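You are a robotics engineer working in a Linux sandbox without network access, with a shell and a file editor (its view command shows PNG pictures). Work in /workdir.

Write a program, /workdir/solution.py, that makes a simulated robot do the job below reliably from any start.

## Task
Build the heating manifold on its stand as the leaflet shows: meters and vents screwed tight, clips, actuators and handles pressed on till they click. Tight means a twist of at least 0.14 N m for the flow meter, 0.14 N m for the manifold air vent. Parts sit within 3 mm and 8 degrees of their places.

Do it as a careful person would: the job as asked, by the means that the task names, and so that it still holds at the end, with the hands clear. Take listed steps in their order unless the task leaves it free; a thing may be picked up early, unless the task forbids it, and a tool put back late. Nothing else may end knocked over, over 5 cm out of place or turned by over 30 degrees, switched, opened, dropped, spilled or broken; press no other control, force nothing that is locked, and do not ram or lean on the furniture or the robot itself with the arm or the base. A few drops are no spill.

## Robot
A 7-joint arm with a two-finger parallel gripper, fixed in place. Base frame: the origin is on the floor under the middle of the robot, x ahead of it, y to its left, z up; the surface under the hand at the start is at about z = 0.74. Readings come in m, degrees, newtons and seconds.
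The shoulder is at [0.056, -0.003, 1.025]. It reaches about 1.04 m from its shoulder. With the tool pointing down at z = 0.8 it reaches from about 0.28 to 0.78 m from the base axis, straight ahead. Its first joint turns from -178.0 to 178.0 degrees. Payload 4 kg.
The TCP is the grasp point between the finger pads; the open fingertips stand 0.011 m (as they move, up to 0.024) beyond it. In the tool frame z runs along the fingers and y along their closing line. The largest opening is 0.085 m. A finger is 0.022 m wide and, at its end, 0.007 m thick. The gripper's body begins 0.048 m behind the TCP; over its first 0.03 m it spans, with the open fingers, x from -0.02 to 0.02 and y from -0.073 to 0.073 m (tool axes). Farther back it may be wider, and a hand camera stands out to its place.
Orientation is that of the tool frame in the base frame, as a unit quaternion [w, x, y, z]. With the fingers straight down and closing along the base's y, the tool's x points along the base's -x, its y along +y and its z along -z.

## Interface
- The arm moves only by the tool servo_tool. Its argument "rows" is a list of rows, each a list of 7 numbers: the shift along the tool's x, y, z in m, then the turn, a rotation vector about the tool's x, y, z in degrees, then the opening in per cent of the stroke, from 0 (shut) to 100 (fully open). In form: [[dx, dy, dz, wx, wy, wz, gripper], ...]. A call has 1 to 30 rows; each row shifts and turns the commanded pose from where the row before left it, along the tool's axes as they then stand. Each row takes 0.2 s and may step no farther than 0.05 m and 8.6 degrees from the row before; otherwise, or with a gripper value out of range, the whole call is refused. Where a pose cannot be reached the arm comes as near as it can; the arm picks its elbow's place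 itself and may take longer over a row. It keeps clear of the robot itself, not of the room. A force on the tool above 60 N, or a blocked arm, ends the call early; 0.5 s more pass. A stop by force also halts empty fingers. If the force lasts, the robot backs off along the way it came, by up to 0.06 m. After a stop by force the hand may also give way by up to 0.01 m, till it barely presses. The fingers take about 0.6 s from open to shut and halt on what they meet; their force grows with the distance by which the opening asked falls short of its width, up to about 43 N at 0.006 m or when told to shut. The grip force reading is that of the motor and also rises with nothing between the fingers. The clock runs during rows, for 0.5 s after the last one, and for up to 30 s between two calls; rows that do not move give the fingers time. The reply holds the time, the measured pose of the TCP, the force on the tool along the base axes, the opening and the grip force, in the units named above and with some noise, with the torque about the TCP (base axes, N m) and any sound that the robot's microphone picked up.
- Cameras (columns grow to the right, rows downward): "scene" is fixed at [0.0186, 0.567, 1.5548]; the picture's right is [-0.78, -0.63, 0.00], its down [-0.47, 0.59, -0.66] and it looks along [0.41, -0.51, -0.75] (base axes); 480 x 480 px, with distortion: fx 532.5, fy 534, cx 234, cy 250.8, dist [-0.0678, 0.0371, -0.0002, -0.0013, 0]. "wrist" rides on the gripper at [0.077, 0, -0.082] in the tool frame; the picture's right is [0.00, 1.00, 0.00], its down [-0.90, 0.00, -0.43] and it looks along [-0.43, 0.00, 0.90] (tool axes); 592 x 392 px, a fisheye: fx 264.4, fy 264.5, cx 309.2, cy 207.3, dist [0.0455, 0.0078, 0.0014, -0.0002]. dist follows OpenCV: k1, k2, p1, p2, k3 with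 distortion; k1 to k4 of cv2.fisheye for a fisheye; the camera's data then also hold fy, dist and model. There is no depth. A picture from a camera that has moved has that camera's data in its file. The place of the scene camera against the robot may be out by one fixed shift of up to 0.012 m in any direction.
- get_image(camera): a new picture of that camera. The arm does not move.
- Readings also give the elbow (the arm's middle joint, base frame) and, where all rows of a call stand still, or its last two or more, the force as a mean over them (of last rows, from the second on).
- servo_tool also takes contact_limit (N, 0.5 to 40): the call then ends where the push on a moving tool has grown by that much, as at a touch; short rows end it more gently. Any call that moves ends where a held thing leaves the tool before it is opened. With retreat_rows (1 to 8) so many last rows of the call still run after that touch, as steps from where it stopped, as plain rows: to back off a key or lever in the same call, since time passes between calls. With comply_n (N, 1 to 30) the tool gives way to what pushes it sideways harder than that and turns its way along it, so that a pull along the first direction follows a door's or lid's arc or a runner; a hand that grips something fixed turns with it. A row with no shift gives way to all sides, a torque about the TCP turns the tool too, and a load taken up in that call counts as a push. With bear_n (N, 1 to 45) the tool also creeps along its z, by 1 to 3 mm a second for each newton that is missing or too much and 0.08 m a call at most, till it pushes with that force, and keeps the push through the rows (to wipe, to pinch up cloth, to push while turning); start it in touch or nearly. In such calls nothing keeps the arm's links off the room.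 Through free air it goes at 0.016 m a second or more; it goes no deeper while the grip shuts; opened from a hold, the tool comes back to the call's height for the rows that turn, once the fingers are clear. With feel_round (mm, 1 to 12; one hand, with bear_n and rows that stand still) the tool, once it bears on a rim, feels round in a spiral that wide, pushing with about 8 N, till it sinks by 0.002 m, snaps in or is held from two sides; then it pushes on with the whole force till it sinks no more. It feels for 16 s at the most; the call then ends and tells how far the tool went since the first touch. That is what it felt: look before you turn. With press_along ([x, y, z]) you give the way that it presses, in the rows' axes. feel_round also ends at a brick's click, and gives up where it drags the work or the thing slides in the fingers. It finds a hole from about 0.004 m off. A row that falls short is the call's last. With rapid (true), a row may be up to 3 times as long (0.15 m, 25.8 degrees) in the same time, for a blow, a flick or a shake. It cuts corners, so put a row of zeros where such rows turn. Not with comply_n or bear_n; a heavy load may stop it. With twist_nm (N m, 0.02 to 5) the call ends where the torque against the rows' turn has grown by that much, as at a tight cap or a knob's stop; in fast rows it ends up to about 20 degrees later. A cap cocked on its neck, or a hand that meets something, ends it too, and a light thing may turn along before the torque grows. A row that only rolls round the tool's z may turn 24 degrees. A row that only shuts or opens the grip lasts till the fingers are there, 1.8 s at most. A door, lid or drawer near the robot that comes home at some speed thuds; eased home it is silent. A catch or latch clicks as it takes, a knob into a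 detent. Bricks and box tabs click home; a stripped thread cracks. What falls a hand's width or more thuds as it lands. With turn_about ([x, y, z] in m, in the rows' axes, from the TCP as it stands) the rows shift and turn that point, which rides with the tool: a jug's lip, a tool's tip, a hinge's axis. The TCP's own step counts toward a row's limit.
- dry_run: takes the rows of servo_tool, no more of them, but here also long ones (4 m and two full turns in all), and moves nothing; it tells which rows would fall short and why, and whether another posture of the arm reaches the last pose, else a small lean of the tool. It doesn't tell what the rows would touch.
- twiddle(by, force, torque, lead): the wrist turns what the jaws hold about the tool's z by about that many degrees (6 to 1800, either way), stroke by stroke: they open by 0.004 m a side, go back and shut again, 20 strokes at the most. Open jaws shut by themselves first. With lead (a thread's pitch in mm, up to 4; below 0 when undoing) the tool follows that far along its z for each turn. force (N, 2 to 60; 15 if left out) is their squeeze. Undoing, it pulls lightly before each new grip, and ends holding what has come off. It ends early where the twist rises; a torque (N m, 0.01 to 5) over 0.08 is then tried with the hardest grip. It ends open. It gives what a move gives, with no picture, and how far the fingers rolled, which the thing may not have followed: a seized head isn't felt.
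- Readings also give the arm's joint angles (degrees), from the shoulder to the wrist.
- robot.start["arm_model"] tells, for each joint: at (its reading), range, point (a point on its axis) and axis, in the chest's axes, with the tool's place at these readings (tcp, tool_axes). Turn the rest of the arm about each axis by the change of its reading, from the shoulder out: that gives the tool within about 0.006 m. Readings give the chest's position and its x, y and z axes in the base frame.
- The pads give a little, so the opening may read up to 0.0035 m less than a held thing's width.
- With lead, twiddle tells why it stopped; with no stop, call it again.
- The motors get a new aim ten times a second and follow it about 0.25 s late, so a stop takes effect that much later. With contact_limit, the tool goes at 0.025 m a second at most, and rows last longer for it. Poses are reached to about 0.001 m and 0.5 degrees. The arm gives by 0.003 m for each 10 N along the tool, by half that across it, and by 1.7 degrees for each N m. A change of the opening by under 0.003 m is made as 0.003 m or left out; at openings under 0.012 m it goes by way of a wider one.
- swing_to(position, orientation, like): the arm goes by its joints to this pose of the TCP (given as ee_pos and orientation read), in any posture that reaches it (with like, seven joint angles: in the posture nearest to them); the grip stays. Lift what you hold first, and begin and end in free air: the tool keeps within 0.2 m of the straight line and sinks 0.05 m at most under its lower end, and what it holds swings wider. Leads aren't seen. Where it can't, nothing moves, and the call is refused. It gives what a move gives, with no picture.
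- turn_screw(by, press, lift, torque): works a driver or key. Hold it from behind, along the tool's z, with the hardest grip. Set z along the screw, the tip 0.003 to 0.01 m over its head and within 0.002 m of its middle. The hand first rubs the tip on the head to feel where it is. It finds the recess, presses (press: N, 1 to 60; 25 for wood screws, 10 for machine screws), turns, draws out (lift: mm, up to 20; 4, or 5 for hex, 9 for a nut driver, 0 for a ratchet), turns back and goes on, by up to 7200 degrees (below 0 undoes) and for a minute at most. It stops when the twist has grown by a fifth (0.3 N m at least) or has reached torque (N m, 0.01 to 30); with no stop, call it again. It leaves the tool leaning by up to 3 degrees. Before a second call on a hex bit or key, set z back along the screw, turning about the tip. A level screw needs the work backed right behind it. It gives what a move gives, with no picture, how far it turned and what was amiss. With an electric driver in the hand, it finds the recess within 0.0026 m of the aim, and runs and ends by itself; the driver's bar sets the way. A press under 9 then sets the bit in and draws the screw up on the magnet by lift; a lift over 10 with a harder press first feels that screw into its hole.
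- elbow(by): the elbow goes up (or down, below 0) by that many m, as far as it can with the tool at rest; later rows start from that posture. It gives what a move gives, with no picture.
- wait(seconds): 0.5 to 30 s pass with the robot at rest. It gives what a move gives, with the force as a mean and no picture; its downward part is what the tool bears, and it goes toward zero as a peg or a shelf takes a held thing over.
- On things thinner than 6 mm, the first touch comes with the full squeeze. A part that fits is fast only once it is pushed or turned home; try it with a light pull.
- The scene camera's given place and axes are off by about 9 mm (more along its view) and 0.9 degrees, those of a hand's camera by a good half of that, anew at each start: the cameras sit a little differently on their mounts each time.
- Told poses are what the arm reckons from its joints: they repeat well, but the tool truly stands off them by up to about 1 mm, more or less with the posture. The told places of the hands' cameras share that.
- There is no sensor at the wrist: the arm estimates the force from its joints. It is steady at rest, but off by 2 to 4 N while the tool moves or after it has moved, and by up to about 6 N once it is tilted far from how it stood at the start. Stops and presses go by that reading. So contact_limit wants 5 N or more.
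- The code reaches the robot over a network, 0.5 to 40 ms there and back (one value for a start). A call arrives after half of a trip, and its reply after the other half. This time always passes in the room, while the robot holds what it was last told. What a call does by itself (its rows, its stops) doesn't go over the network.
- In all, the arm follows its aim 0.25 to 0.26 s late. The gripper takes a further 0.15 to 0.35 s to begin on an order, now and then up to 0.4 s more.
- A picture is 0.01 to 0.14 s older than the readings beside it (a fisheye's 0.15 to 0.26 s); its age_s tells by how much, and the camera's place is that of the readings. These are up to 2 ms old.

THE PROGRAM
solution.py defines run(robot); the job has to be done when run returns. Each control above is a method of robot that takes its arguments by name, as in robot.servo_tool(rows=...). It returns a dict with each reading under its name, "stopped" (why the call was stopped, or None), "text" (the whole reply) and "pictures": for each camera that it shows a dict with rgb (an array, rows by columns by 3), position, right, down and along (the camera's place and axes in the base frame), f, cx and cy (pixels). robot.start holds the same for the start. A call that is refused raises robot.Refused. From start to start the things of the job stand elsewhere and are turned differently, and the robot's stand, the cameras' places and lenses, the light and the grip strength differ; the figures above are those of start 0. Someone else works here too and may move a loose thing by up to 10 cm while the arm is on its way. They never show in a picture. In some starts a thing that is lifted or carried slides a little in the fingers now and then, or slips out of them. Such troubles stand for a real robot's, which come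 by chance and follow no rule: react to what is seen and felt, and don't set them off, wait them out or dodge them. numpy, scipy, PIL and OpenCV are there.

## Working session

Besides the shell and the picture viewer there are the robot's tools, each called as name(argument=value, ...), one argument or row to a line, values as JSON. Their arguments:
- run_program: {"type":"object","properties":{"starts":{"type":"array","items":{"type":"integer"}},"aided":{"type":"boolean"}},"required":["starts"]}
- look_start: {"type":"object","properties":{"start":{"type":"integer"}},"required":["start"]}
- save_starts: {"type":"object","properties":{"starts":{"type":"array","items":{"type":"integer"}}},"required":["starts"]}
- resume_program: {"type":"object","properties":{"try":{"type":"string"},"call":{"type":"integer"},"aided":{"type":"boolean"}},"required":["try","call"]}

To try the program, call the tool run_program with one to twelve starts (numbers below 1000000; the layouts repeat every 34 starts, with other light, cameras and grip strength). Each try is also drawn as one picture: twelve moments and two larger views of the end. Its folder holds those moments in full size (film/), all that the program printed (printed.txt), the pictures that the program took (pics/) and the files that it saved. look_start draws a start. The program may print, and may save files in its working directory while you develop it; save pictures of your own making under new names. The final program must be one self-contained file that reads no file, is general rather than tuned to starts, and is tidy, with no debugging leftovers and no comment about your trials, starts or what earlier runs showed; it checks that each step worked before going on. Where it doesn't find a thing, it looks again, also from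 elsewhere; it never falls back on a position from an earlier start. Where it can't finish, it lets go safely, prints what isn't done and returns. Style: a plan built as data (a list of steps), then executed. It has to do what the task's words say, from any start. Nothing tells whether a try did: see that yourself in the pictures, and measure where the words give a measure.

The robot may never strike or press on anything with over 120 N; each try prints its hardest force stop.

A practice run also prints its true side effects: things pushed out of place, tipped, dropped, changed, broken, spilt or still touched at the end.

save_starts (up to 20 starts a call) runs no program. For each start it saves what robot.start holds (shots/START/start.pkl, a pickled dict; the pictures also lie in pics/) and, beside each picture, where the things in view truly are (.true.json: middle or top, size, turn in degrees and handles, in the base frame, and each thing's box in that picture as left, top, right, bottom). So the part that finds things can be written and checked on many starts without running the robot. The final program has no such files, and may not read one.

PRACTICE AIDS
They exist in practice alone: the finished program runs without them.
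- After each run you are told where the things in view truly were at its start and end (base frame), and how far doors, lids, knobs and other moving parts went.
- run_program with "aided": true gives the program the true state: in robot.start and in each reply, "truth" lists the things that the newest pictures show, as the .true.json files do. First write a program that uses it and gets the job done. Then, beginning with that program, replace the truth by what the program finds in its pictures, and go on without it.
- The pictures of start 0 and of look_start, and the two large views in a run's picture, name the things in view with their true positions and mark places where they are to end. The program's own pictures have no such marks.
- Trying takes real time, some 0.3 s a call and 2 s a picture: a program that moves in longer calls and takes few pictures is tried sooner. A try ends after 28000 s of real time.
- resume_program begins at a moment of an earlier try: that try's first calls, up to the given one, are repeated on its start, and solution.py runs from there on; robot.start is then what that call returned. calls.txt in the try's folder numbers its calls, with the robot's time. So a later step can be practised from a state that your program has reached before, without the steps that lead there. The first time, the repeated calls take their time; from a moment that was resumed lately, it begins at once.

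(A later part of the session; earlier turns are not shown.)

```bash
cd /workdir && cat src/d_arm.py src/e_plan.py
```

```text
# ---------------------------------------------------------------- the arm's postures

SHOULDER, UPPER_ARM, FOREARM, WRIST_TO_TCP = np.array([0.06, 0, 1.0248]), 0.4208, 0.3144, 0.3095
JOINT_LOW, JOINT_HIGH = np.array([[-175, -126, -175, 6, -175, -117, -175], [175, 126, 175, 145, 175, 117, 175]])
FLANGE = np.diag([-1.0, -1, 1])
MAST = np.array([-0.11, 0.14])
DOWN = turn(X, 180)


def spun(axis, radians):
    K, a = np.cross(np.eye(3), axis), np.asarray(radians)[..., None, None]
    return np.eye(3) + np.sin(a) * K + (1 - np.cos(a)) * (K @ K)


def tool_and_forearm(joints):
    """Tool poses, and points along the forearm, for an array of joint angles."""
    q = np.radians(joints).T
    upper = spun(Z, q[0]) @ spun(Y, q[1])
    fore = upper @ spun(Z, -q[2]) @ spun(Y, q[3])
    hand = fore @ spun(Z, -q[4]) @ spun(Y, q[5]) @ spun(Z, -q[6]) @ FLANGE
    forearm = (SHOULDER + UPPER_ARM * upper[:, :, 2])[:, None] + np.linspace(0, FOREARM, 8)[:, None] * fore[:, None, :, 2]
    T = np.tile(np.eye(4), (len(joints), 1, 1))
    T[:, :3, :3], T[:, :3, 3] = hand, forearm[:, -1] + WRIST_TO_TCP * hand[:, :, 2]
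    return T, forearm


def clear_of_mast(forearm):
    return np.linalg.norm(forearm[..., :2] - MAST, axis=-1).min(-1) > 0.172


def postures(tools):
    """Joint angles that reach each tool pose, one set per place of the elbow, and how awkward each is (inf: no)."""
    swivel, shoulder, wrist = np.array(list(itertools.product(range(-45, 46, 15), (1, -1), (1, -1)))).T
    to = (tools[:, :3, 3] - WRIST_TO_TCP * tools[:, :3, 2] - SHOULDER)[:, None]
    d, u = np.linalg.norm(to, axis=-1), unit(to)
    up = unit(Z - u * u[..., 2:])
    lift = np.arccos(((UPPER_ARM ** 2 + d * d - FOREARM ** 2) / (2 * UPPER_ARM * d)).clip(-1, 1))[..., None]
    s = np.radians(swivel)[:, None]
    e = u * np.cos(lift) + np.sin(lift) * (up * np.cos(s) + np.cross(u, up) * np.sin(s))
    q1, q2 = np.arctan2(shoulder * e[..., 1], shoulder * e[..., 0]), shoulder * np.arccos(e[..., 2].clip(-1, 1))
    upper = spun(Z, q1) @ spun(Y, q2)
    f = np.einsum("nkji,nkj->nki", upper, to - e * UPPER_ARM)
    q3 = -np.arctan2(f[..., 1], f[..., 0])
    q4 = np.arccos(((d * d - UPPER_ARM ** 2 - FOREARM ** 2) / (2 * UPPER_ARM * FOREARM)).clip(-1, 1)) + 0 * q3
    M = (upper @ spun(Z, -q3) @ spun(Y, q4)).swapaxes(-1, -2) @ (tools[:, None, :3, :3] @ FLANGE)
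    q5, q6 = -np.arctan2(wrist * M[..., 1, 2], wrist * M[..., 0, 2]), wrist * np.arccos(M[..., 2, 2].clip(-1, 1))
    q = np.degrees(np.stack([q1, q2, q3, q4, q5, q6, -np.arctan2(wrist * M[..., 2, 1], -wrist * M[..., 2, 0])], -1))
    room = np.minimum(q - JOINT_LOW, JOINT_HIGH - q).min(-1)
    cost = np.abs(swivel) / 45 + np.abs(q[..., 2]) / 120 + (np.abs(q[..., 4]) / 130) ** 2 + 2 * ramp(-room, -22, -4) ** 2
    forearm = SHOULDER + np.linspace(e * UPPER_ARM, to, 5, axis=-2)
    return q, np.where((room > 4) & (e[..., 0] > -0.15) & clear_of_mast(forearm), cost, np.inf)


def plumb_postures(tools, rise):
    """The best posture at each tool pose that also serves for a straight move up by rise, and its awkwardness."""
    (q, low), (above, high) = postures(tools), postures(shift(z=rise) @ tools)
    cost = np.where(np.abs(above - q).max(-1) < 60, np.maximum(low, high), np.inf)
    best = np.arange(len(tools)), cost.argmin(1)
    return q[best], cost[best]


def nearest_posture(tool, joints):
    q, cost = (a[0] for a in postures(tool[None]))
    cost = cost + np.abs(q - joints).sum(1) / 40
    return q[cost.argmin()] if np.isfinite(cost.min()) else None


# ---------------------------------------------------------------- the hand and what is in its way

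STROKE = 0.085


def fingertip(width):
    """How far the fingertips stand beyond the TCP."""
    return float(np.interp(width, [0, 0.021, 0.042, 0.06, 0.085], [0.024, 0.0235, 0.0215, 0.018, 0.011]))


@functools.lru_cache(None)
def finger_shapes(width_mm):
    """The fingers and the links behind them."""
    h, tip, wide = width_mm / 2, fingertip(width_mm * MM) / MM, 61 + 12 * width_mm / 85
    finger = [(h, tip), (h + 7, tip), (h + 13.5, tip - 12), (h + 13.5, tip - 42), (h, tip - 42)]
    link = [(h + 2, tip - 39), (h + 16, tip - 39), (h + 32, tip - 48), (wide, -62), (wide, -85), (4, -85), (4, -55)]
    link = cv2.convexHull(np.float32(link))[:, 0]
    return [Shape([Solid("vague", np.array(side) * (k, 1), -half, half, "x") for k in (1, -1)])
            for side, half in ((finger, 11), (link, 19.5))]


@functools.lru_cache(None)
def hand_in_view(width_mm):
    """All that the hand may hide from its camera."""
    h, tip = width_mm / 2, fingertip(width_mm * MM) / MM
    pads = [box("vague", 13, (k * (h - 1), k * (h + 13)), (tip - 45, tip + 1)) for k in (1, -1)]
    return [*finger_shapes(width_mm), Shape(pads + [box("vague", 21, 44, (-90, -44))])]


HAND_BODY = Shape([box("vague", 21, 42, (-100, -48)), rod("vague", 80, -140, -85, sides=12),
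                   rod("vague", 96, -350, -140, sides=12), box("vague", (-55, -30), 19, (-122, -82)),
                   box("vague", (30, 100), 16, (-116, -80)), box("vague", (35, 82), 48, (-167, -138))])


@functools.lru_cache(None)
def hand_points(narrow_mm, wide_mm):
    """Points on the fingers and on the rest of the hand, as it opens from one width to the other."""
    (fingers, links), (open_fingers, open_links) = finger_shapes(narrow_mm), finger_shapes(wide_mm)
    return (np.vstack([fingers.skin(4), open_fingers.skin(4)]),
            np.vstack([links.skin(12), open_links.skin(6), HAND_BODY.skin(14)]))


class Terrain:
    """The height of the highest thing over each spot of the bench, and the tool poses at which something went wrong."""
    CELL, CORNER, SIZE = 0.002, np.array([-0.2, -1.1]), (750, 1100)

    def __init__(self, bodies, mishaps=()):
        self.heights, self.swollen, self.mishaps = np.full(self.SIZE, BENCH, np.float32), {}, mishaps
        for shape, T in bodies:
            for solid in shape.solids:
                cells = self.cells(apply(T, solid.corners))
                (i0, j0), (i1, j1) = np.min(cells, 1), np.max(cells, 1) + 1
                xy = np.stack(np.mgrid[i0:i1, j0:j1], -1) * self.CELL + self.CORNER
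                n = solid.normals @ T[:3, :3].T
                z = (solid.offsets + n @ T[:3, 3] + 0.5 * MM - xy @ n[:, :2].T) / np.where(abs(n[:, 2]) < 1e-6, 1e-6, n[:, 2])
                upper = n[:, 2] > -1e-6
                top = z[..., upper].min(-1)
                patch = self.heights[i0:i1, j0:j1]
                np.maximum(patch, np.where(top >= z[..., ~upper].max(-1), top, 0), out=patch)

    def cells(self, points):
        return tuple(((points[..., k] - self.CORNER[k]) / self.CELL + 0.5).astype(int).clip(0, self.SIZE[k] - 1) for k in (0, 1))

    def under(self, points, margin_mm=0):
        """The greatest height within a margin of each point."""
        if margin_mm not in self.swollen:
            n = int(margin_mm * MM / self.CELL) * 2 + 1
            tenths = np.int16(self.heights / (0.1 * MM) + 0.5)
            self.swollen[margin_mm] = cv2.dilate(tenths, cv2.getStructuringElement(cv2.MORPH_ELLIPSE, (n, n)))
        return self.swollen[margin_mm][self.cells(points)] * np.float32(0.1 * MM)

    def gap(self, tools, points, margin_mm):
        """For each tool pose, how far points that ride with it stay above all things within a margin."""
        placed = points.astype(np.float32) @ np.float32(tools[:, :3, :3]).swapaxes(1, 2) + np.float32(tools[:, None, :3, 3])
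        return (placed[..., 2] - self.under(placed, margin_mm)).min(1)

    def arm_clear(self, joints):
        forearm = tool_and_forearm(joints)[1]
        return ((forearm[..., 2] - self.under(forearm, 60)).min(1) > 0.06) & clear_of_mast(forearm)

    def strain(self, tools, narrow, wide, rise=0.06):
        """How tight and awkward it is to lower the hand to each pose (inf: it can't be done), and its joint angles."""
        fingers, body = hand_points(round(narrow / MM), round(wide / MM))
        cost, joints = np.full(len(tools), np.inf), np.zeros((len(tools), 7))
        k = np.arange(len(tools))
        for points, margin, least in ((fingers[::25], 2, 1.2), (body[::25], 2, 3), (fingers, 2, 1.2), (body, 2, 3)):
            k = k[self.gap(tools[k], points, margin) > least * MM]
        if len(k):
            joints[k], cost[k] = plumb_postures(tools[k], rise)
            k = k[np.isfinite(cost[k])]
        if len(k):
            cost[k] += np.where(self.arm_clear(joints[k]), 0, np.inf)
            high = tools[k].copy()
            high[:, 2, 3] = np.maximum(high[:, 2, 3], BENCH + 0.18)
            cost[k] += 2 * np.isinf(postures(high)[1].min(1))
            for points, margin, least, weight in ((body[::3], 4, 4, 2), (body[::3], 8, 7, 1.5), (body[::3], 14, 14, 0.5),
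                                                  (fingers, 4, 1, 1.5), (fingers, 8, 1, 0.5)):
                cost[k] += weight * (self.gap(tools[k], points, margin) < least * MM)
        for tool in self.mishaps:
            cost += (np.abs(tools - tool)[:, :2] * (1, 1, 1, 12) < 0.35).all((1, 2))
        return cost, joints


# ---------------------------------------------------------------- moving

NO_LOAD = np.zeros((0, 3))


class Setback(Exception):
    """Something did not go as planned; the step is tried anew from what the cameras then show."""


class Arm:
    def __init__(self, robot):
        self.robot, self.heard, self.load = robot, "", NO_LOAD
        self.read(robot.start)
        self.aim, self.bound_for, self.opening = self.tool, self.tool, self.width

    def read(self, reply):
        w, x, y, z = reply["orientation"]
        self.tool = pose(reply["ee_pos"], Rotation.from_quat([x, y, z, w]).as_matrix())
        self.joints, self.force = np.array(reply["joint angles"]), np.array(reply["contact_force"])
        self.width, self.squeeze = reply["gripper_width"], reply["gripper_force"]
        self.heard += "".join(line for line in reply["text"].split("\n") if line.startswith("heard"))
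        return reply

    def order(self, control, **arguments):
        try:
            return self.read(control(**arguments))
        except self.robot.Refused as refusal:
            raise Setback(str(refusal)) from None

    def rows(self, steps, **options):
        grip = float(np.clip(self.opening / STROKE * 100, 0, 100))
        return self.order(self.robot.servo_tool, rows=[[*map(float, step), grip] for step in steps], **options)

    def hold(self, count=2, **options):
        return self.rows([np.zeros(6)] * count, **options)

    def jaws(self, opening):
        self.opening = opening
        self.hold(2)

    def move(self, goal, step=0.03, **options):
        """Straight to a pose. Returns why it was stopped, or None."""
        way = goal[:3, 3] - self.aim[:3, 3]
        spin = Rotation.from_matrix(self.aim[:3, :3].T @ goal[:3, :3]).as_rotvec()
        n = int(np.clip(max(np.linalg.norm(way) / step, np.degrees(np.linalg.norm(spin)) / 6) + 1, 1, 29))
        axes = self.aim[:3, :3] @ Rotation.from_rotvec(np.outer(np.arange(n), spin / n)).as_matrix()
        steps = [np.r_[way / n @ R, np.degrees(spin / n)] for R in axes]
        stopped = self.rows(steps + [np.zeros(6)], **options)["stopped"]
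        astray = np.linalg.norm(self.tool[:3, 3] - goal[:3, 3]) > 3 * MM
        self.aim = self.tool if stopped or astray else goal
        return stopped

    def rise(self, height, step=0.015):
        goal = shift(z=height) @ self.tool
        self.move(shift(z=height) @ self.aim, step)
        if goal[2, 3] - self.tool[2, 3] > 4 * MM:
            self.move(goal, step)

    def settle(self, goal):
        """To a nearby pose in free air, as exactly as the joints' steps allow."""
        self.move(goal, 0.01)
        for _ in range(5):
            miss = goal[:3, 3] - self.tool[:3, 3]
            if np.linalg.norm(miss[:2]) < 0.35 * MM and abs(miss[2]) < MM:
                return
            if np.linalg.norm(miss) > 4 * MM:
                raise Setback("the hand does not get to its place")
            self.move(pose(0.7 * miss) @ self.aim)

    def lower(self, depth, force=7):
        """Straight down till it touches, by depth at the most. Returns whether it touched."""
        return bool(self.move(shift(z=-depth) @ self.aim, 0.003, contact_limit=force))

    def swing(self, goal, joints, splits=2):
        """By the joints to a pose; a long way, or one that is refused, is taken in halves."""
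        if np.abs(joints - self.joints).max() < 170:
            x, y, z, w = Rotation.from_matrix(goal[:3, :3]).as_quat()
            with contextlib.suppress(self.robot.Refused):
                reply = self.read(self.robot.swing_to(position=goal[:3, 3].tolist(), orientation=[w, x, y, z], like=joints.tolist()))
                self.aim = self.tool if reply["stopped"] else goal
                if reply["stopped"]:
                    raise Setback(reply["stopped"])
                return
        if not splits:
            raise Setback("the arm can't swing there")
        middle = (self.joints + joints) / 2
        self.swing(tool_and_forearm(middle[None])[0][0], middle, splits - 1)
        self.swing(goal, joints, splits - 1)

    def swing_clear(self, terrain, start, end, snug):
        """Whether the joints may go straight from start to end; snug allows less room near both ends."""
        joints = np.linspace(start, end, int(np.abs(end - start).max() / (1 if snug else 2.5)) + 3)
        tools = tool_and_forearm(joints)[0]
        p = tools[:, :3, 3]
        chord = unit(p[-1] - p[0])
        if p[:, 2].min() < min(p[0, 2], p[-1, 2]) - 0.04 or np.linalg.norm(np.cross(p - p[0], chord), axis=1).max() > 0.17:
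            return False
        fingers, body = hand_points(round(self.width / MM), round(self.width / MM))
        points = np.vstack([fingers[::12], body[::5], self.load])
        near = snug & (np.minimum(np.linalg.norm(p - p[0], axis=1), np.linalg.norm(p - p[-1], axis=1)) < 0.07)
        return (terrain.arm_clear(joints).all() and (terrain.gap(tools[~near], points, 24) > 0.018).all()
                and (terrain.gap(tools[near], points, 8) > 0.01).all())

    def way(self, terrain, start, end, snug, splits=2):
        """The postures by which the joints may go from start to end, lifted where the tool would dip; empty if there are none."""
        if self.swing_clear(terrain, start, end, snug):
            return [end]
        middle = (start + end) / 2
        first, tool, last = tool_and_forearm(np.array([start, middle, end]))[0]
        dip = (first[2, 3] + last[2, 3]) / 2 - tool[2, 3]
        stop = nearest_posture(shift(z=dip + 0.01) @ tool, middle) if splits and dip > 0.005 else None
        if stop is None or np.abs(stop - middle).max() > 40:
            return []
        there = self.way(terrain, start, stop, snug, splits - 1)
        onward = there and self.way(terrain, stop, end, snug, splits - 1)
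        return onward and there + onward

    def ladder(self, terrain, tool, joints):
        """Costs, poses and postures at which a swing may begin or end: over a pose, or aslant where the reach ends."""
        rungs, inward = [(0, tool, joints)], unit((SHOULDER - tool[:3, 3]) * (1, 1, 0))
        for way in (Z, Z + inward, Z - inward):
            last = joints
            for height in np.arange(1, 8 if way is Z else 5) * 0.04:
                q = nearest_posture(pose(way * height) @ tool, last)
                if q is None or np.abs(q - last).max() > 50 or way is not Z and not self.swing_clear(terrain, last, q, True):
                    break
                rungs.append((height * np.linalg.norm(way), pose(way * height) @ tool, last := q))
            if len(rungs) > 5:
                break
        return rungs

    def route(self, terrain, goal, joints):
        """The lowest free way to a pose: where to rise to, the postures to swing through, and where that ends."""
        starts, ends = self.ladder(terrain, self.tool, self.joints), self.ladder(terrain, goal, joints)
        here, there = (heading(T[:3, 3] - WRIST_TO_TCP * T[:3, 2] - SHOULDER) for T in (self.tool, goal))
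        stops = [np.array([here + s * (there - here), *posture, self.joints[6] + s * (joints[6] - self.joints[6])])
                 for posture in ((25, 0, 95, 0, 60), (35, 0, 65, 0, 80), (12, 0, 85, 0, 83)) for s in (0.5, 1, 0)]
        for snug in (False, True):
            for (_, up, start), (_, down, end) in sorted(itertools.product(starts, ends), key=lambda pair: pair[0][0] + pair[1][0]):
                if way := self.way(terrain, start, end, snug):
                    return up, way, down
            out = [(cost, up, way) for q in stops for cost, up, start in starts if (way := self.way(terrain, start, q, snug))]
            back = [(cost, down, [q] + way) for q in stops for cost, down, end in ends if (way := self.way(terrain, q, end, snug))]
            for (_, up, first), (_, down, last) in sorted(itertools.product(out, back), key=lambda pair: (
                    pair[0][0] + pair[1][0] + np.abs(pair[0][2][-1] - pair[1][2][0]).sum() / 200)):
                if self.swing_clear(terrain, first[-1], last[0], snug):
                    return up, first + last[first[-1] is last[0]:], down
        keep('noway', terrain.heights.astype(np.float16), self.tool, self.joints, self.width, self.load, goal, joints)  # DBG
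        raise Setback("no free way for the arm")

    def travel(self, terrain, goal, joints):
        """Up as far as needed, across by the joints, and down."""
        self.bound_for, joints = goal, nearest_posture(goal, joints)
        if joints is None:
            raise Setback("a place is out of reach")
        for _ in range(5):
            up, way, down = self.route(terrain, goal, joints)
            if up is self.tool:
                break
            self.move(pose((up - self.tool)[:3, 3]) @ self.aim, 0.025)
        else:
            raise Setback("the hand does not get high enough")
        for q in way[:-1]:
            self.swing(tool_and_forearm(q[None])[0][0], q)
        self.swing(down, way[-1])
        if down is not goal and (stopped := self.move(goal, 0.02)):
            raise Setback(stopped)


# ---------------------------------------------------------------- choosing grasps and places

MOST_LEAN = 58
PLAY = 6 * MM
ATTITUDES = np.array([turn(Z, way) @ turn(Y, lean) @ turn(Z, roll - way) @ DOWN for lean in (0, 18, 36)
                      for way in range(0, 360, 45 if lean else 360) for roll in range(0, 360, 30)])


@dataclass
class Grasp:
    """The tool's pose in the part's frame, the part's width there, and how the hand gets to it where the part lies."""
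    G: np.ndarray
    width: float
    cost: float
    opening: float = 0.0
    joints: np.ndarray = None


@dataclass
class Move:
    """A grasp, and the pose to which the part is taken with it."""
    grasp: Grasp
    T: np.ndarray
    joints: np.ndarray
    cost: float


@functools.lru_cache(None)
def grasp_table(kind):
    """All grasps that the part's own shape allows: tool poses, widths, costs and a number shared by those much alike."""
    rows = []
    for rank, (axis, point, width) in enumerate(kind.grips):
        side = X if axis is Z else np.cross(axis, -Z)
        fingers, links = finger_shapes(round(width + 3))
        skin, tip = kind.shape.skin(4), fingertip(width * MM) / MM
        for pitch, roll in itertools.product(range(0, 360, 5), (0, 180)):
            attitude = at(*point) @ pose(axes=np.c_[side, axis, np.cross(side, axis)]) @ turn(Y, pitch) @ turn(Z, roll)
            for depth, offset in itertools.product((3, 5, 8, 12), (0, -3, 3, -6, 6)):
                G = attitude @ at(offset, 0, depth - tip)
                inside = apply(inverse(G), skin)
                if inside[:, 2].min() > -0.04 and fingers.outside(inside).min() > 0 and links.outside(inside).min() > 0:
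                    cost = 0.15 * rank + 3 / min(depth, 11 - abs(offset)) + 0.03 * abs(offset) - 0.01 * depth
                    rows.append((G, width * MM, cost, hash((pitch, roll, width, pitch == 0 and point[2] - depth)) % 10 ** 12))
    G, width, cost, attitude = (np.array(column) for column in zip(*rows))
    n = max(kind.spins // 2, 1)
    return ((spins_of(kind, np.eye(4))[:n, None] @ G).reshape(-1, 4, 4), np.tile(width, n), np.tile(cost, n),
            (attitude * n + np.arange(n)[:, None]).ravel().astype(int))


def lean_of(axes):
    """The angle between the tool's z and straight down, for an array of poses."""
    return np.degrees(np.arccos(-axes[..., 2, 2].clip(-1, 1)))


def grasps(thing, terrain, rest=np.eye(4), lean=MOST_LEAN, most=16):
    """The best ways to pick a thing up that let the hand lean by lean at most once the thing is turned to a rest."""
    G, width, cost, attitude = grasp_table(thing.kind)
    k = np.nonzero(-G[:, :3, 2] @ rest[2, :3] > np.cos(np.radians(lean + 1)))[0]
    tools, after = thing.T @ G[k], rest @ G[k]
    cost = cost[k] + (lean_of(tools) / 80) ** 2 + (lean_of(after) / 80) ** 2 + 2 * np.abs(tools[:, 2, 1]) + 2 * np.abs(after[:, 2, 1])
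    order = np.argsort(cost)
    order = order[(lean_of(tools[order]) < MOST_LEAN) & (np.abs(tools[order, 2, 1]) < 0.55)]
    found = {}
    for batch in np.array_split(order, len(order) // 800 + 1):
        for w, play in itertools.product(set(width[k[batch]]), (PLAY, PLAY * 0.6)):
            some = np.array([i for i in batch[width[k[batch]] == w] if attitude[k[i]] not in found], int)
            strain, joints = terrain.strain(tools[some], w, w + 2 * play)
            for j in np.argsort(strain + cost[some])[:np.isfinite(strain).sum()]:
                i = some[j]
                found.setdefault(attitude[k[i]], Grasp(G[k[i]], w, cost[i] + strain[j] + (play < PLAY), w + 2 * play, joints[j]))
        if len(found) >= 2 * most:
            break
    return sorted(found.values(), key=lambda grasp: grasp.cost)[:most]


def moves(picks, goals, costs, terrain):
    """The ways to take the part to one of the goal poses with one of the grasps, the best first."""
    found = []
    for grasp in picks:
        tools = goals @ grasp.G
        k = np.nonzero((lean_of(tools) < MOST_LEAN) & (np.abs(tools[:, 2, 1]) < 0.55))[0]
        strain, joints = terrain.strain(tools[k], grasp.width, grasp.width + PLAY * 1.4)
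        total = grasp.cost + strain + costs[k] + np.abs(joints - grasp.joints).sum(1) / 600
        found += [Move(grasp, goals[k[i]], joints[i], total[i]) for i in np.nonzero(np.isfinite(total))[0]]
    return sorted(found, key=lambda move: move.cost)


def spins_of(kind, T):
    return np.array([T @ turn(Z, 360 * k / kind.spins) for k in range(kind.spins)])


def levelled(kind, T):
    """The same pose of a round part, but named so that its x is level; a ring's z points up."""
    if kind is RING and T[2, 2] < -0.5:
        T = T @ pose(kind.shape.centre) @ UPSIDE_DOWN @ pose(-kind.shape.centre)
    return T @ turn(Z, -heading((T[2, 1], T[2, 0]))) if kind.spins > 2 and abs(T[2, 2]) < 0.8 else T


def free_spots(stand, terrain):
    """Bare places on the bench, beside the stand and in easy reach, and how unhandy each is."""
    grid = np.array(list(itertools.product(np.arange(-0.48, 0.49, 0.04), np.arange(-0.16, 0.17, 0.04), [0])))
    spots = apply(stand, grid[np.abs(grid[:, 0]) > 0.22])
    reach = np.linalg.norm((spots - SHOULDER)[:, :2], axis=1)
    cost = (np.abs(reach - 0.52) / 0.14) ** 2 + (terrain.under(spots, 60) > BENCH + MM)
    good = (terrain.under(spots, 44) < BENCH + MM) & (reach < 0.7)
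    return spots[good], cost[good]


def move_to_seat(thing, seat, terrain):
    picks = grasps(thing, terrain, lean=0, most=40) if thing.kind.stands else grasps(thing, terrain)
    goals = spins_of(thing.kind, seat)
    return next(iter(moves(picks, goals, np.zeros(len(goals)), terrain)), None)


def move_to_bench(thing, picks, rest, stand, terrain, will_do=lambda thing: True):
    """The best move with one of the grasps to a free spot, in a rest, from which the thing will do."""
    spots, costs = free_spots(stand, terrain)
    costs = costs + 2 * np.linalg.norm(spots - thing.centre, axis=1)
    yaws, tried = range(0, 360, 30), []
    for batch in np.array_split(np.argsort(costs), len(spots) // 12 + 1) if picks else ():
        goals = np.array([thing.kind.resting(rest, spot, yaw) for spot in spots[batch] for yaw in yaws]).reshape(-1, 4, 4)
        for move in moves(picks, goals, np.repeat(costs[batch], len(yaws)), terrain):
            if terrain.gap(move.T[None], thing.kind.shape.skin(10), 14)[0] < -2 * MM:
                continue
            if not any(np.abs(move.T[:3, :3] - T[:3, :3]).max() < 0.1 and np.abs(move.T - T)[:3, 3].max() < 0.07 for T in tried):
                if will_do(Thing(thing.kind, move.T)):
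                    return move
                tried.append(move.T)
                if len(tried) > 30:
                    return None
    return None


def move_aside(thing, stand, later, picks=None, terrain=None):
    """A move to a spot that is free in a later terrain, with given grasps or with those that the present one allows."""
    moves_by_rest = (move_to_bench(thing, picks or grasps(thing, terrain, rest), rest, stand, later) for rest in thing.kind.rests)
    return next(filter(None, moves_by_rest), None)


def move_toward_seat(thing, seat, stand, terrain):
    """A move that leaves the thing where one move fewer takes it to its seat: stood upright, or laid more handily."""
    def move(what, rest, will_do):
        return move_to_bench(what, grasps(what, terrain, rest), rest, stand, terrain, will_do)

    first, second = thing.kind.rests[:2]
    if thing.kind.stands and not move(thing, first, bool):
        return move(thing, second, lambda there: move(there, first, bool))
    return move(thing, first, lambda there: move_to_seat(there, seat, terrain))


def pushes(thing, way, terrain, whole):
    """The cost, the tool's first pose and the joint angles of the best push of a thing along a way with the shut fingertips."""
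    points, ahead = apply(thing.T, thing.kind.shape.skin(4)), unit(way)
    to = points - thing.centre
    rear = thing.centre + ahead * (to @ ahead)[np.abs(to @ np.cross(ahead, Z)) < 0.011].min()
    tips = ATTITUDES @ shift(z=-fingertip(0))
    lowest = (hand_points(0, 0)[0] @ tips[:, 2, :3].T).min(0) + tips[:, 2, 3]
    tips[:, 2, 3] += points[:, 2].min() + 3 * MM - lowest
    for gap in (0.013, 0.019, 0.026, 0.034):
        tools = shift(*(rear - ahead * gap)[:2]) @ tips
        cost, joints = whole.strain(tools, 0, 0)
        k = np.nonzero(np.isfinite(cost))[0]
        for share in (0.35, 0.7, 1):
            cost[k] += terrain.strain(pose((way + ahead * 5 * MM) * share) @ tools[k], 0, 0)[0] / 3
        cost += lean_of(tools) / 30 + np.abs(tools[:, :3, 0] @ ahead) + 50 * gap
        yield cost.min(), tools[cost.argmin()], joints[cost.argmin()]


def way_to_push(thing, stand, terrain, whole):
    """How to push a thing to where it can be picked up: the tool's first pose, its joint angles, and the way."""
    for length in (0.03, 0.06, 0.1) if thing.centre[2] < BENCH + 0.05 else ():
        found = []
        for direction in range(0, 360, 30):
            way = apply(turn(Z, direction), X * length)
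            path = np.array([pose(way * share) @ thing.T for share in np.linspace(0.1, 1, 10)])
            there = Thing(thing.kind, path[-1])
            x, y, _ = apply(inverse(stand), there.centre)
            if abs(x) < 0.58 and -0.22 < y < 0.36 and terrain.gap(path, thing.kind.shape.skin(4), 0).min() > -2.5 * MM:
                cost, tool, joints = min(pushes(thing, way, terrain, whole), key=lambda push: push[0])
                picks = grasps(there, terrain, there.T, most=4) if np.isfinite(cost) else []
                if len(picks) == 4:
                    found.append((cost + picks[-1].cost, tool, joints, way))
        if found:
            return min(found, key=lambda push: push[0])[1:]
    return None
```

```bash
cd /workdir && cat src/f_find.py
```

```text
# ---------------------------------------------------------------- finding things by their colours

GONE, SURE, PLAIN = 0.2, 0.42, 0.7


def tones(rgb, bare):
    """Chroma and log lightness of each pixel against the bench around it; a mask tells where the bench may be bare."""
    small = cv2.resize(rgb, None, fx=0.25, fy=0.25, interpolation=cv2.INTER_AREA)
    light = np.log(small.mean(-1) + 6)
    bare = bare[2::4, 2::4]
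    plain = bare if bare.sum() > 200 else small.mean(-1) > 25
    grey = np.median(small[plain], 0)
    for limit in (0.06, 0.03):
        tint = np.linalg.norm(chroma(small * grey.mean() / grey), axis=-1)
        plain = plain & (tint <= max(limit, np.percentile(tint[plain], 20)))
        grey = np.median(small[plain], 0)
    v, u = (np.indices(light.shape) - np.reshape(light.shape, (2, 1, 1)) / 2) / len(light)
    terms, level = np.stack([u * 0 + 1, u, v, u * u, u * v, v * v], -1), np.log(grey.mean() + 6)
    for spread in (0.25, 0.2, 0.15):
        A = (terms * (plain * np.exp(-0.5 * ((light - level) / spread) ** 2))[..., None]).reshape(-1, 6).T
        level = terms @ np.linalg.solve(A @ terms.reshape(-1, 6) + np.diag([1e-6] + [5] * 5), A @ light.ravel())
    for spread in (0.12, 0.1):
        weight = bare * (tint < 0.03) * np.exp(-0.5 * ((light - level) / spread) ** 2)
        total, mass = (cv2.GaussianBlur(a, (0, 0), 7) for a in (weight * (light - level), weight))
        level = level + total / (mass + 0.1)
    level = cv2.resize(np.float32(level), rgb.shape[1::-1])
    rgb = cv2.GaussianBlur(rgb, (0, 0), 0.6)
    balanced, glare = rgb * (grey.mean() / grey), 0.25 * ramp(rgb.mean(-1), 205, 250)
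    balanced += ramp(rgb, 232, 250) * (balanced.max(-1, keepdims=True) - balanced)
    return chroma(balanced * (110 / np.exp(level))[..., None]), np.log(balanced.mean(-1) + 6) - level + glare


def likenesses(colour, light):
    """Each pixel's number in a palette, and the log likelihood of each entry of the palette for each material.

    Vague is as good as the best material, the floor nearly as good as the best dull one."""
    steps = np.array([0.003, 0.003, 0.05])
    cells = np.round(np.dstack([colour, light]) / steps).reshape(-1, 3)
    _, first, numbers = np.unique(cells @ (1e6, 1e3, 1), return_index=True, return_inverse=True)
    palette, found = cells[first] * steps, []
    for a, b, lightness, *spread in MATERIAL_LOOKS[:VAGUE]:
        along, off = unit((a, b)) if abs(a) > 0.1 else unit((1, 0.5)), palette - (a, b, lightness)
        d2 = ((np.c_[off[:, :2] @ along, off[:, :2] @ (-along[1], along[0]), off[:, 2]] / spread) ** 2).sum(1)
        found.append(np.log((1 + d2 / 5) ** -4 / np.prod(spread) + 8))
    found[0] = np.logaddexp(found[0], found[MATERIAL_INDEX["shade"]] - 1)
    found += [np.max(found, 0), np.max(found[:MATERIAL_INDEX["brass"]], 0) - 1]
    return numbers.astype(np.min_scalar_type(len(palette))), np.float32(found)


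def grain(colour, light):
    """How plainly an edge runs through each pixel, as a complex number whose angle is twice that of the edge."""
    layers = np.float32(np.dstack([light, colour * 3]))
    slope = (cv2.Sobel(layers, -1, 0, 1) - 1j * cv2.Sobel(layers, -1, 1, 0)) / 8
    doubled = (slope ** 2).sum(-1) / ((np.abs(slope) ** 2).sum(-1) + 0.06 ** 2)
    doubled = np.dstack([doubled.real, doubled.imag])
    return np.int8(60 * (cv2.GaussianBlur(doubled, (0, 0), 0.6) + cv2.GaussianBlur(doubled, (0, 0), 2.5))).reshape(-1, 2)


class Study:
    """A view, with the likeness of each pixel to each material and with what the known things account for."""

    def __init__(self, view, bodies, stand=None):
        rows, columns = view.rgb.shape[:2]
        pixels = np.stack(np.meshgrid(np.arange(0.5, columns, 2), np.arange(0.5, rows, 2)), -1).reshape(-1, 2)
        self.view, self.rays, self.usable = view, np.float32(view.rays(pixels)), view.shows(pixels)
        self.layers, self.reach = {}, None
        self.bench = np.float32(BENCH - view.eye[2]) / self.rays[:, 2].clip(None, -0.2)
        self.on_bench = self.rays[:, 2] < -0.2
        if stand is not None:
            self.on_bench &= BENCH_TOP.outside(apply(inverse(stand), view.eye + self.rays * self.bench[:, None])) < 0
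        looks = tones(np.float32(view.rgb), self.picture(self.usable & (self.render(bodies)[1] == 0)))
        (self.entry, self.likeness), self.grain = likenesses(*looks), grain(*looks)

    def picture(self, values):
        """A picture of full size from one value per ray."""
        return values.reshape(len(self.view.rgb) // 2, -1).repeat(2, 0).repeat(2, 1)

    def render(self, bodies):
        """The depth and the material that the bodies, the hand and the bench give to each ray."""
        depth, material = self.bench.copy(), np.where(self.on_bench, 0, FLOOR)
        for shape, T in hiding(bodies)(self.view):
            if (shape, T.tobytes()) not in self.layers:
                d, m, _, which = first_hits(self.view, self.rays, [(shape, T)])
                k = np.nonzero(which == 0)[0]
                self.layers[shape, T.tobytes()] = np.int32(k), np.float32(d[k]), np.uint8(m[k])
            k, d, m = self.layers[shape, T.tobytes()]
            nearer = d < depth[k]
            depth[k[nearer]], material[k[nearer]] = d[nearer], m[nearer]
        return depth, material

    def expecting(self, bodies):
        """This study, with the bodies as the known things."""
        depth, material = self.render(bodies)
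        reach = (depth + 6 * MM) ** 2 * self.usable
        if not np.array_equal(reach, self.reach):
            self.reach, self.known = reach, np.zeros(len(self.entry), np.float32)
            for m in np.unique(material):
                there = cv2.dilate(self.picture(np.uint8(material == m)), np.ones((3, 3))).ravel()
                np.maximum(self.known, self.likeness[m].take(self.entry) * there, out=self.known)
        return self

    def locate(self, points):
        """The pixel of each point, exactly and by its number, and whether nothing known hides the point."""
        (rows, columns, _), pixels, to = self.view.rgb.shape, self.view.project(points), points - np.float32(self.view.eye)
        x, y = (np.int32(pixels[..., k] + 0.5).clip(0, size - 1) for k, size in enumerate((columns, rows)))
        return pixels, y * columns + x, np.einsum("...k,...k", to, to) < self.reach.take(y // 2 * (columns // 2) + x // 2)

    def like(self, material, numbers):
        return self.likeness.take(np.int32(material) * self.likeness.shape[1] + self.entry.take(numbers))

    def grain_at(self, numbers):
        return (self.grain.take(numbers, 0) / np.float32(60)).view(np.complex64)[..., 0]

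    def gain(self, points, material):
        """How much better than the known things a material at each point accounts for its pixel, and if it shows."""
        _, numbers, shown = self.locate(points)
        return (self.like(material, numbers) - self.known.take(numbers)).clip(-3, 3) * shown, shown

    def edges_along(self, points, directions):
        pixels, numbers, shown = self.locate(points)
        way = (self.view.project(points + directions * MM) - pixels) @ [1, 1j]
        return (self.grain_at(numbers) * way.conj() ** 2).real / (np.abs(way) ** 2 + 0.02) * shown

    def clarity(self, points):
        """How well points are seen from here: 1 at an easy distance and angle, falling to 0."""
        to = self.view.eye - points
        distance = np.linalg.norm(to, axis=-1)
        return np.minimum(0.35 / distance, 1) ** 2 * ramp(to[..., 2] / distance, 0.25, 0.6) * self.locate(points)[2]


def evidence(shape, poses, studies):
    """For each pose, the gain summed over all that shows of the shape, and the share of the shape that shows."""
    points, normals, material = shape.facets
    R = np.float32(poses[:, :3, :3])
    placed = points @ R.swapaxes(1, 2) + np.float32(poses[:, None, :3, 3])
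    total, seen = np.zeros(len(poses)), np.zeros(len(poses))
    for study in studies:
        toward = np.float32(unit(study.view.eye - placed.mean(1)))
        facing = np.maximum(np.einsum("nk,nkj->nj", toward, R) @ normals.T, 0)
        gain, shown = study.gain(placed, material)
        total, seen = total + (gain * facing).sum(1), seen + (shown * facing).sum(1)
    return total, seen


def edge_evidence(shape, poses, studies):
    """For each pose, how well the pictures' edges run along those of the shape."""
    points, directions, sides, sharp = shape.ridges
    R, origins, total = np.float32(poses[:, :3, :3]), np.float32(poses[:, :3, 3]), 0
    for study in studies:
        toward = np.einsum("nk,nkj->nj", np.float32(study.view.eye) - origins, R) - np.float32(shape.centre)
        one, other = toward @ sides[:, 0].T > 0, toward @ sides[:, 1].T > 0
        drawn = (one != other) + np.float32(0.4) * (one & other & sharp)
        n, k = np.nonzero(drawn)
        turned = [np.einsum("nij,nj->ni", R[n], a[k]) for a in (points, directions)]
        total = total + np.bincount(n, study.edges_along(turned[0] + origins[n], turned[1]) * drawn[n, k], len(R)) / drawn.sum(1).mean()
    return total


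def clearest(studies, shape, centre, most):
    probes = centre + np.array([(0, 0, 1), (1, 0, 0.5), (-1, 0, 0.5), (0, 1, 0.5), (0, -1, 0.5)]) * min(shape.radius, 0.1) * [0.6, 0.6, 0.3]
    clarity = np.array([study.clarity(probes).mean() for study in studies])
    return [studies[i] for i in np.argsort(-clarity)[:most] if clarity[i] > 0.2 * clarity.max()]


def likely_places(kind, studies, grid):
    """Points of a grid on the bench at which the kind's colours show and are not accounted for, the likeliest first."""
    shape = kind.shape
    points = np.float32(grid + Z * apply(kind.resting(kind.rests[0], (0, 0, 0)), shape.facets[0])[:, 2].mean())
    materials, total, mass = [MATERIAL_INDEX[name] for name in kind.colours], 0, 0.3
    for study in studies:
        clarity, numbers = study.clarity(points)[..., None], study.locate(points)[1][..., None]
        own = study.like(materials, numbers)
        plain = ramp(own - study.like(VAGUE, numbers), -1.5, -0.5) * ramp(own - study.known.take(numbers), 0.3, 2)
        total, mass = total + clarity * plain * (0.1 + np.abs(study.grain_at(numbers))), mass + clarity
    cell = np.linalg.norm(grid[0, 1] - grid[0, 0])
    heat = np.atleast_3d(cv2.GaussianBlur(np.float32(total / mass), (0, 0), shape.radius / 2.5 / cell)).prod(-1) ** (1 / len(materials))
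    while heat.max() > 0.004:
        place = grid[np.unravel_index(heat.argmax(), heat.shape)]
        yield place
        heat[np.linalg.norm(grid - place, axis=-1) < min(shape.radius * 1.2, 0.07)] = 0


def dropped(shape, poses, ground):
    """The poses, let down or lifted till the shape rests on the ground."""
    points = shape.skin(max(6, round(shape.radius / 8 / MM))) @ poses[:, :3, :3].swapaxes(1, 2) + poses[:, None, :3, 3]
    poses = poses.copy()
    poses[:, 2, 3] -= (points[..., 2] - ground.under(points)).min(1)
    return poses


def search(kind, place, studies, ground):
    """The pose near a place that best fits the colours and edges in the pictures."""
    rng, shape = np.random.default_rng(0), kind.shape
    extent = np.maximum(np.ptp(shape.corners, axis=0) / 2, max(0.015, shape.radius / 4))

    def shaken(poses, count, way, yaw, tilt):
        poses = poses.repeat(count, 0)
        keep = (np.arange(len(poses)) % count > 0)[:, None]
        R = Rotation.from_rotvec(keep * rng.normal(0, (tilt, tilt, yaw), (len(poses), 3)), degrees=True).as_matrix()
        centres = np.einsum("nij,nj->ni", poses[:, :3, :3], shape.centre + keep * rng.normal(0, way * extent, (len(poses), 3)))
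        centres += poses[:, :3, 3]
        poses[:, :3, :3] = R @ poses[:, :3, :3]
        poses[:, :3, 3] = centres - poses[:, :3, :3] @ shape.centre
        return dropped(shape, poses, ground)

    starts = np.array([kind.resting(rest, place, yaw) for rest in kind.rests for yaw in range(0, 360, 15)])
    count = 2000 // len(starts)
    poses = shaken(starts, count, 0.45, 5, 0)
    for keep, scale in ((24, 1), (16, 0.7), (10, 0.5), (6, 0.3), (3, 0.15), (1, 0)):
        score = (evidence(shape, poses, studies)[0] + 3 * edge_evidence(shape, poses, studies)).reshape(-1, count)
        best = np.argsort(-score.max(1))[:keep]
        poses, count = poses[best * count + score[best].argmax(1)], 400 // keep
        if scale:
            poses = shaken(poses, count, 0.22 * scale, 8 * scale, 4 * scale * bool(kind.grips))
    return poses[0]


def hiding(bodies):
    """What may hide a thing in a view: the given bodies and the hand."""
    return lambda view: [*bodies, *((shape, view.tool) for shape in hand_in_view(round(view.width / MM)))]


def respun(kind, T, like):
    """The same pose of a round part, but named so that it is not spun against another."""
    return T @ turn(Z, heading(T[:3, :3].T @ like[:3, 0])) if kind.spins > 2 else T


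def judged(kind, T, studies):
    """A thing in that pose, with how well colours and edges bear it out (about 1 if they do) and how much of it shows."""
    (colours,), (seen,) = evidence(kind.shape, T[None], studies)
    colours, edges = colours / (seen + 0.25), np.max(edge_evidence(kind.shape, T[None], studies), initial=0) / (seen + 0.25)
    if "black" in kind.colours:             # black in the light looks like a shadow, but for its sharp edges
        colours, edges = colours + 1.5, min(edges, 0.85) ** 3
    return Thing(kind, T, float(max(colours, 0) * edges / kind.plain), float(seen))


def at_rest(kind, T):
    """The nearest pose in which a thing rests on the bare bench, and how far off that is (about 1: as far as a fit errs)."""
    T = levelled(kind, T)
    rest = min(kind.rests, key=lambda rest: angle(T[2, :3], rest[2, :3]))
    lift = apply(T, kind.shape.corners)[:, 2].min() - BENCH
    level = kind.resting(rest, np.r_[apply(T, kind.shape.centre)[:2], BENCH], heading(T[:3, :3] @ rest[0, :3]))
    return level, max(lift / (2.5 * MM), angle(T[2, :3], rest[2, :3]) / (3 if kind is METER else 5))


def refined(kind, T, studies, bodies):
    """The thing near a pose, fitted to the edges in the clearest of the studies."""
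    near = clearest(studies, kind.shape, apply(T, kind.shape.centre), 5)
    views, others, level, off, support = [study.view for study in near], hiding(bodies), T, 0, 0
    if kind.grips and len(near) > 1:
        free, support = fit(kind.shape, T, views, (3, 3, 1.5, 2, 2, 5), others)
        T = respun(kind, free, T)
        level, off = at_rest(kind, T) if kind in SMALL_PARTS else (T, np.inf)
    if near and off < 3:
        offsets = [0 * X] + [way * 4 * MM for way in (X, -X, Y, -Y) if kind is CLIP or len(near) == 1 and kind in SMALL_PARTS]
        fits = [fit(kind.shape, pose(offset) @ level, views, (3, 3, 0, 0, 0, 5), others, (6, 3) if level is T else (5, 3))
                for offset in offsets]
        best = max(fits, key=lambda result: result[1] + 0.03 * (result is fits[0]))
        if off < 1 or best[1] > 0.9 * support:
            T = respun(kind, best[0], level)
    return judged(kind, T, near)


def either_way(kind, T, studies, bodies):
    """As refined; but a bar looks much the same end for end and in the other colour, so it is tried in these ways, too."""
    thing = refined(kind, T, studies, bodies)
    near = clearest(studies, kind.shape, thing.centre, 5)
    if kind not in BARS.values() or len(near) < 2:
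        return thing
    if kind is not max(BARS.values(), key=lambda bar: evidence(bar.shape, thing.T[None], near)[0][0]):
        return Thing(kind, T, 0, thing.seen)
    return max(thing, refined(kind, thing.T @ turn(Z, 180), studies, bodies), key=lambda bar: fit(
        BAR_ENDS, bar.T, [study.view for study in near], (0.5,) * 6, hiding([*bodies, bar.body]), (3,))[1])


def find(kind, count, studies, grid, ground, bodies):
    """What may be things of a kind that the known bodies do not account for, the surest first."""
    found, studies = [], [study.expecting(bodies) for study in studies]
    for tried, place in enumerate(itertools.islice(likely_places(kind, studies, grid), count + 10)):
        good = [thing for thing in found if thing.sure > SURE]
        if len(good) >= count and tried > count + 1:
            break
        near = clearest(studies, kind.shape, place, 3)
        if near and not any(kind.shape.outside(apply(inverse(thing.T), place + Z * 0.01)) < 0.012 for thing in good):
            new = either_way(kind, search(kind, place, near, ground), studies, bodies)
            if not any(new.sure <= thing.sure and overlap(new, thing) for thing in found):
                found = [thing for thing in found if not overlap(new, thing)] + [new]
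    return sorted(found, key=lambda thing: -thing.sure)


def overlap(one, other):
    inside = other.kind.shape.outside(apply(inverse(other.T) @ one.T, one.kind.shape.facets[0])) < 2 * MM
    return inside.mean() > 0.2 or np.linalg.norm(one.centre - other.centre) < 0.012
```

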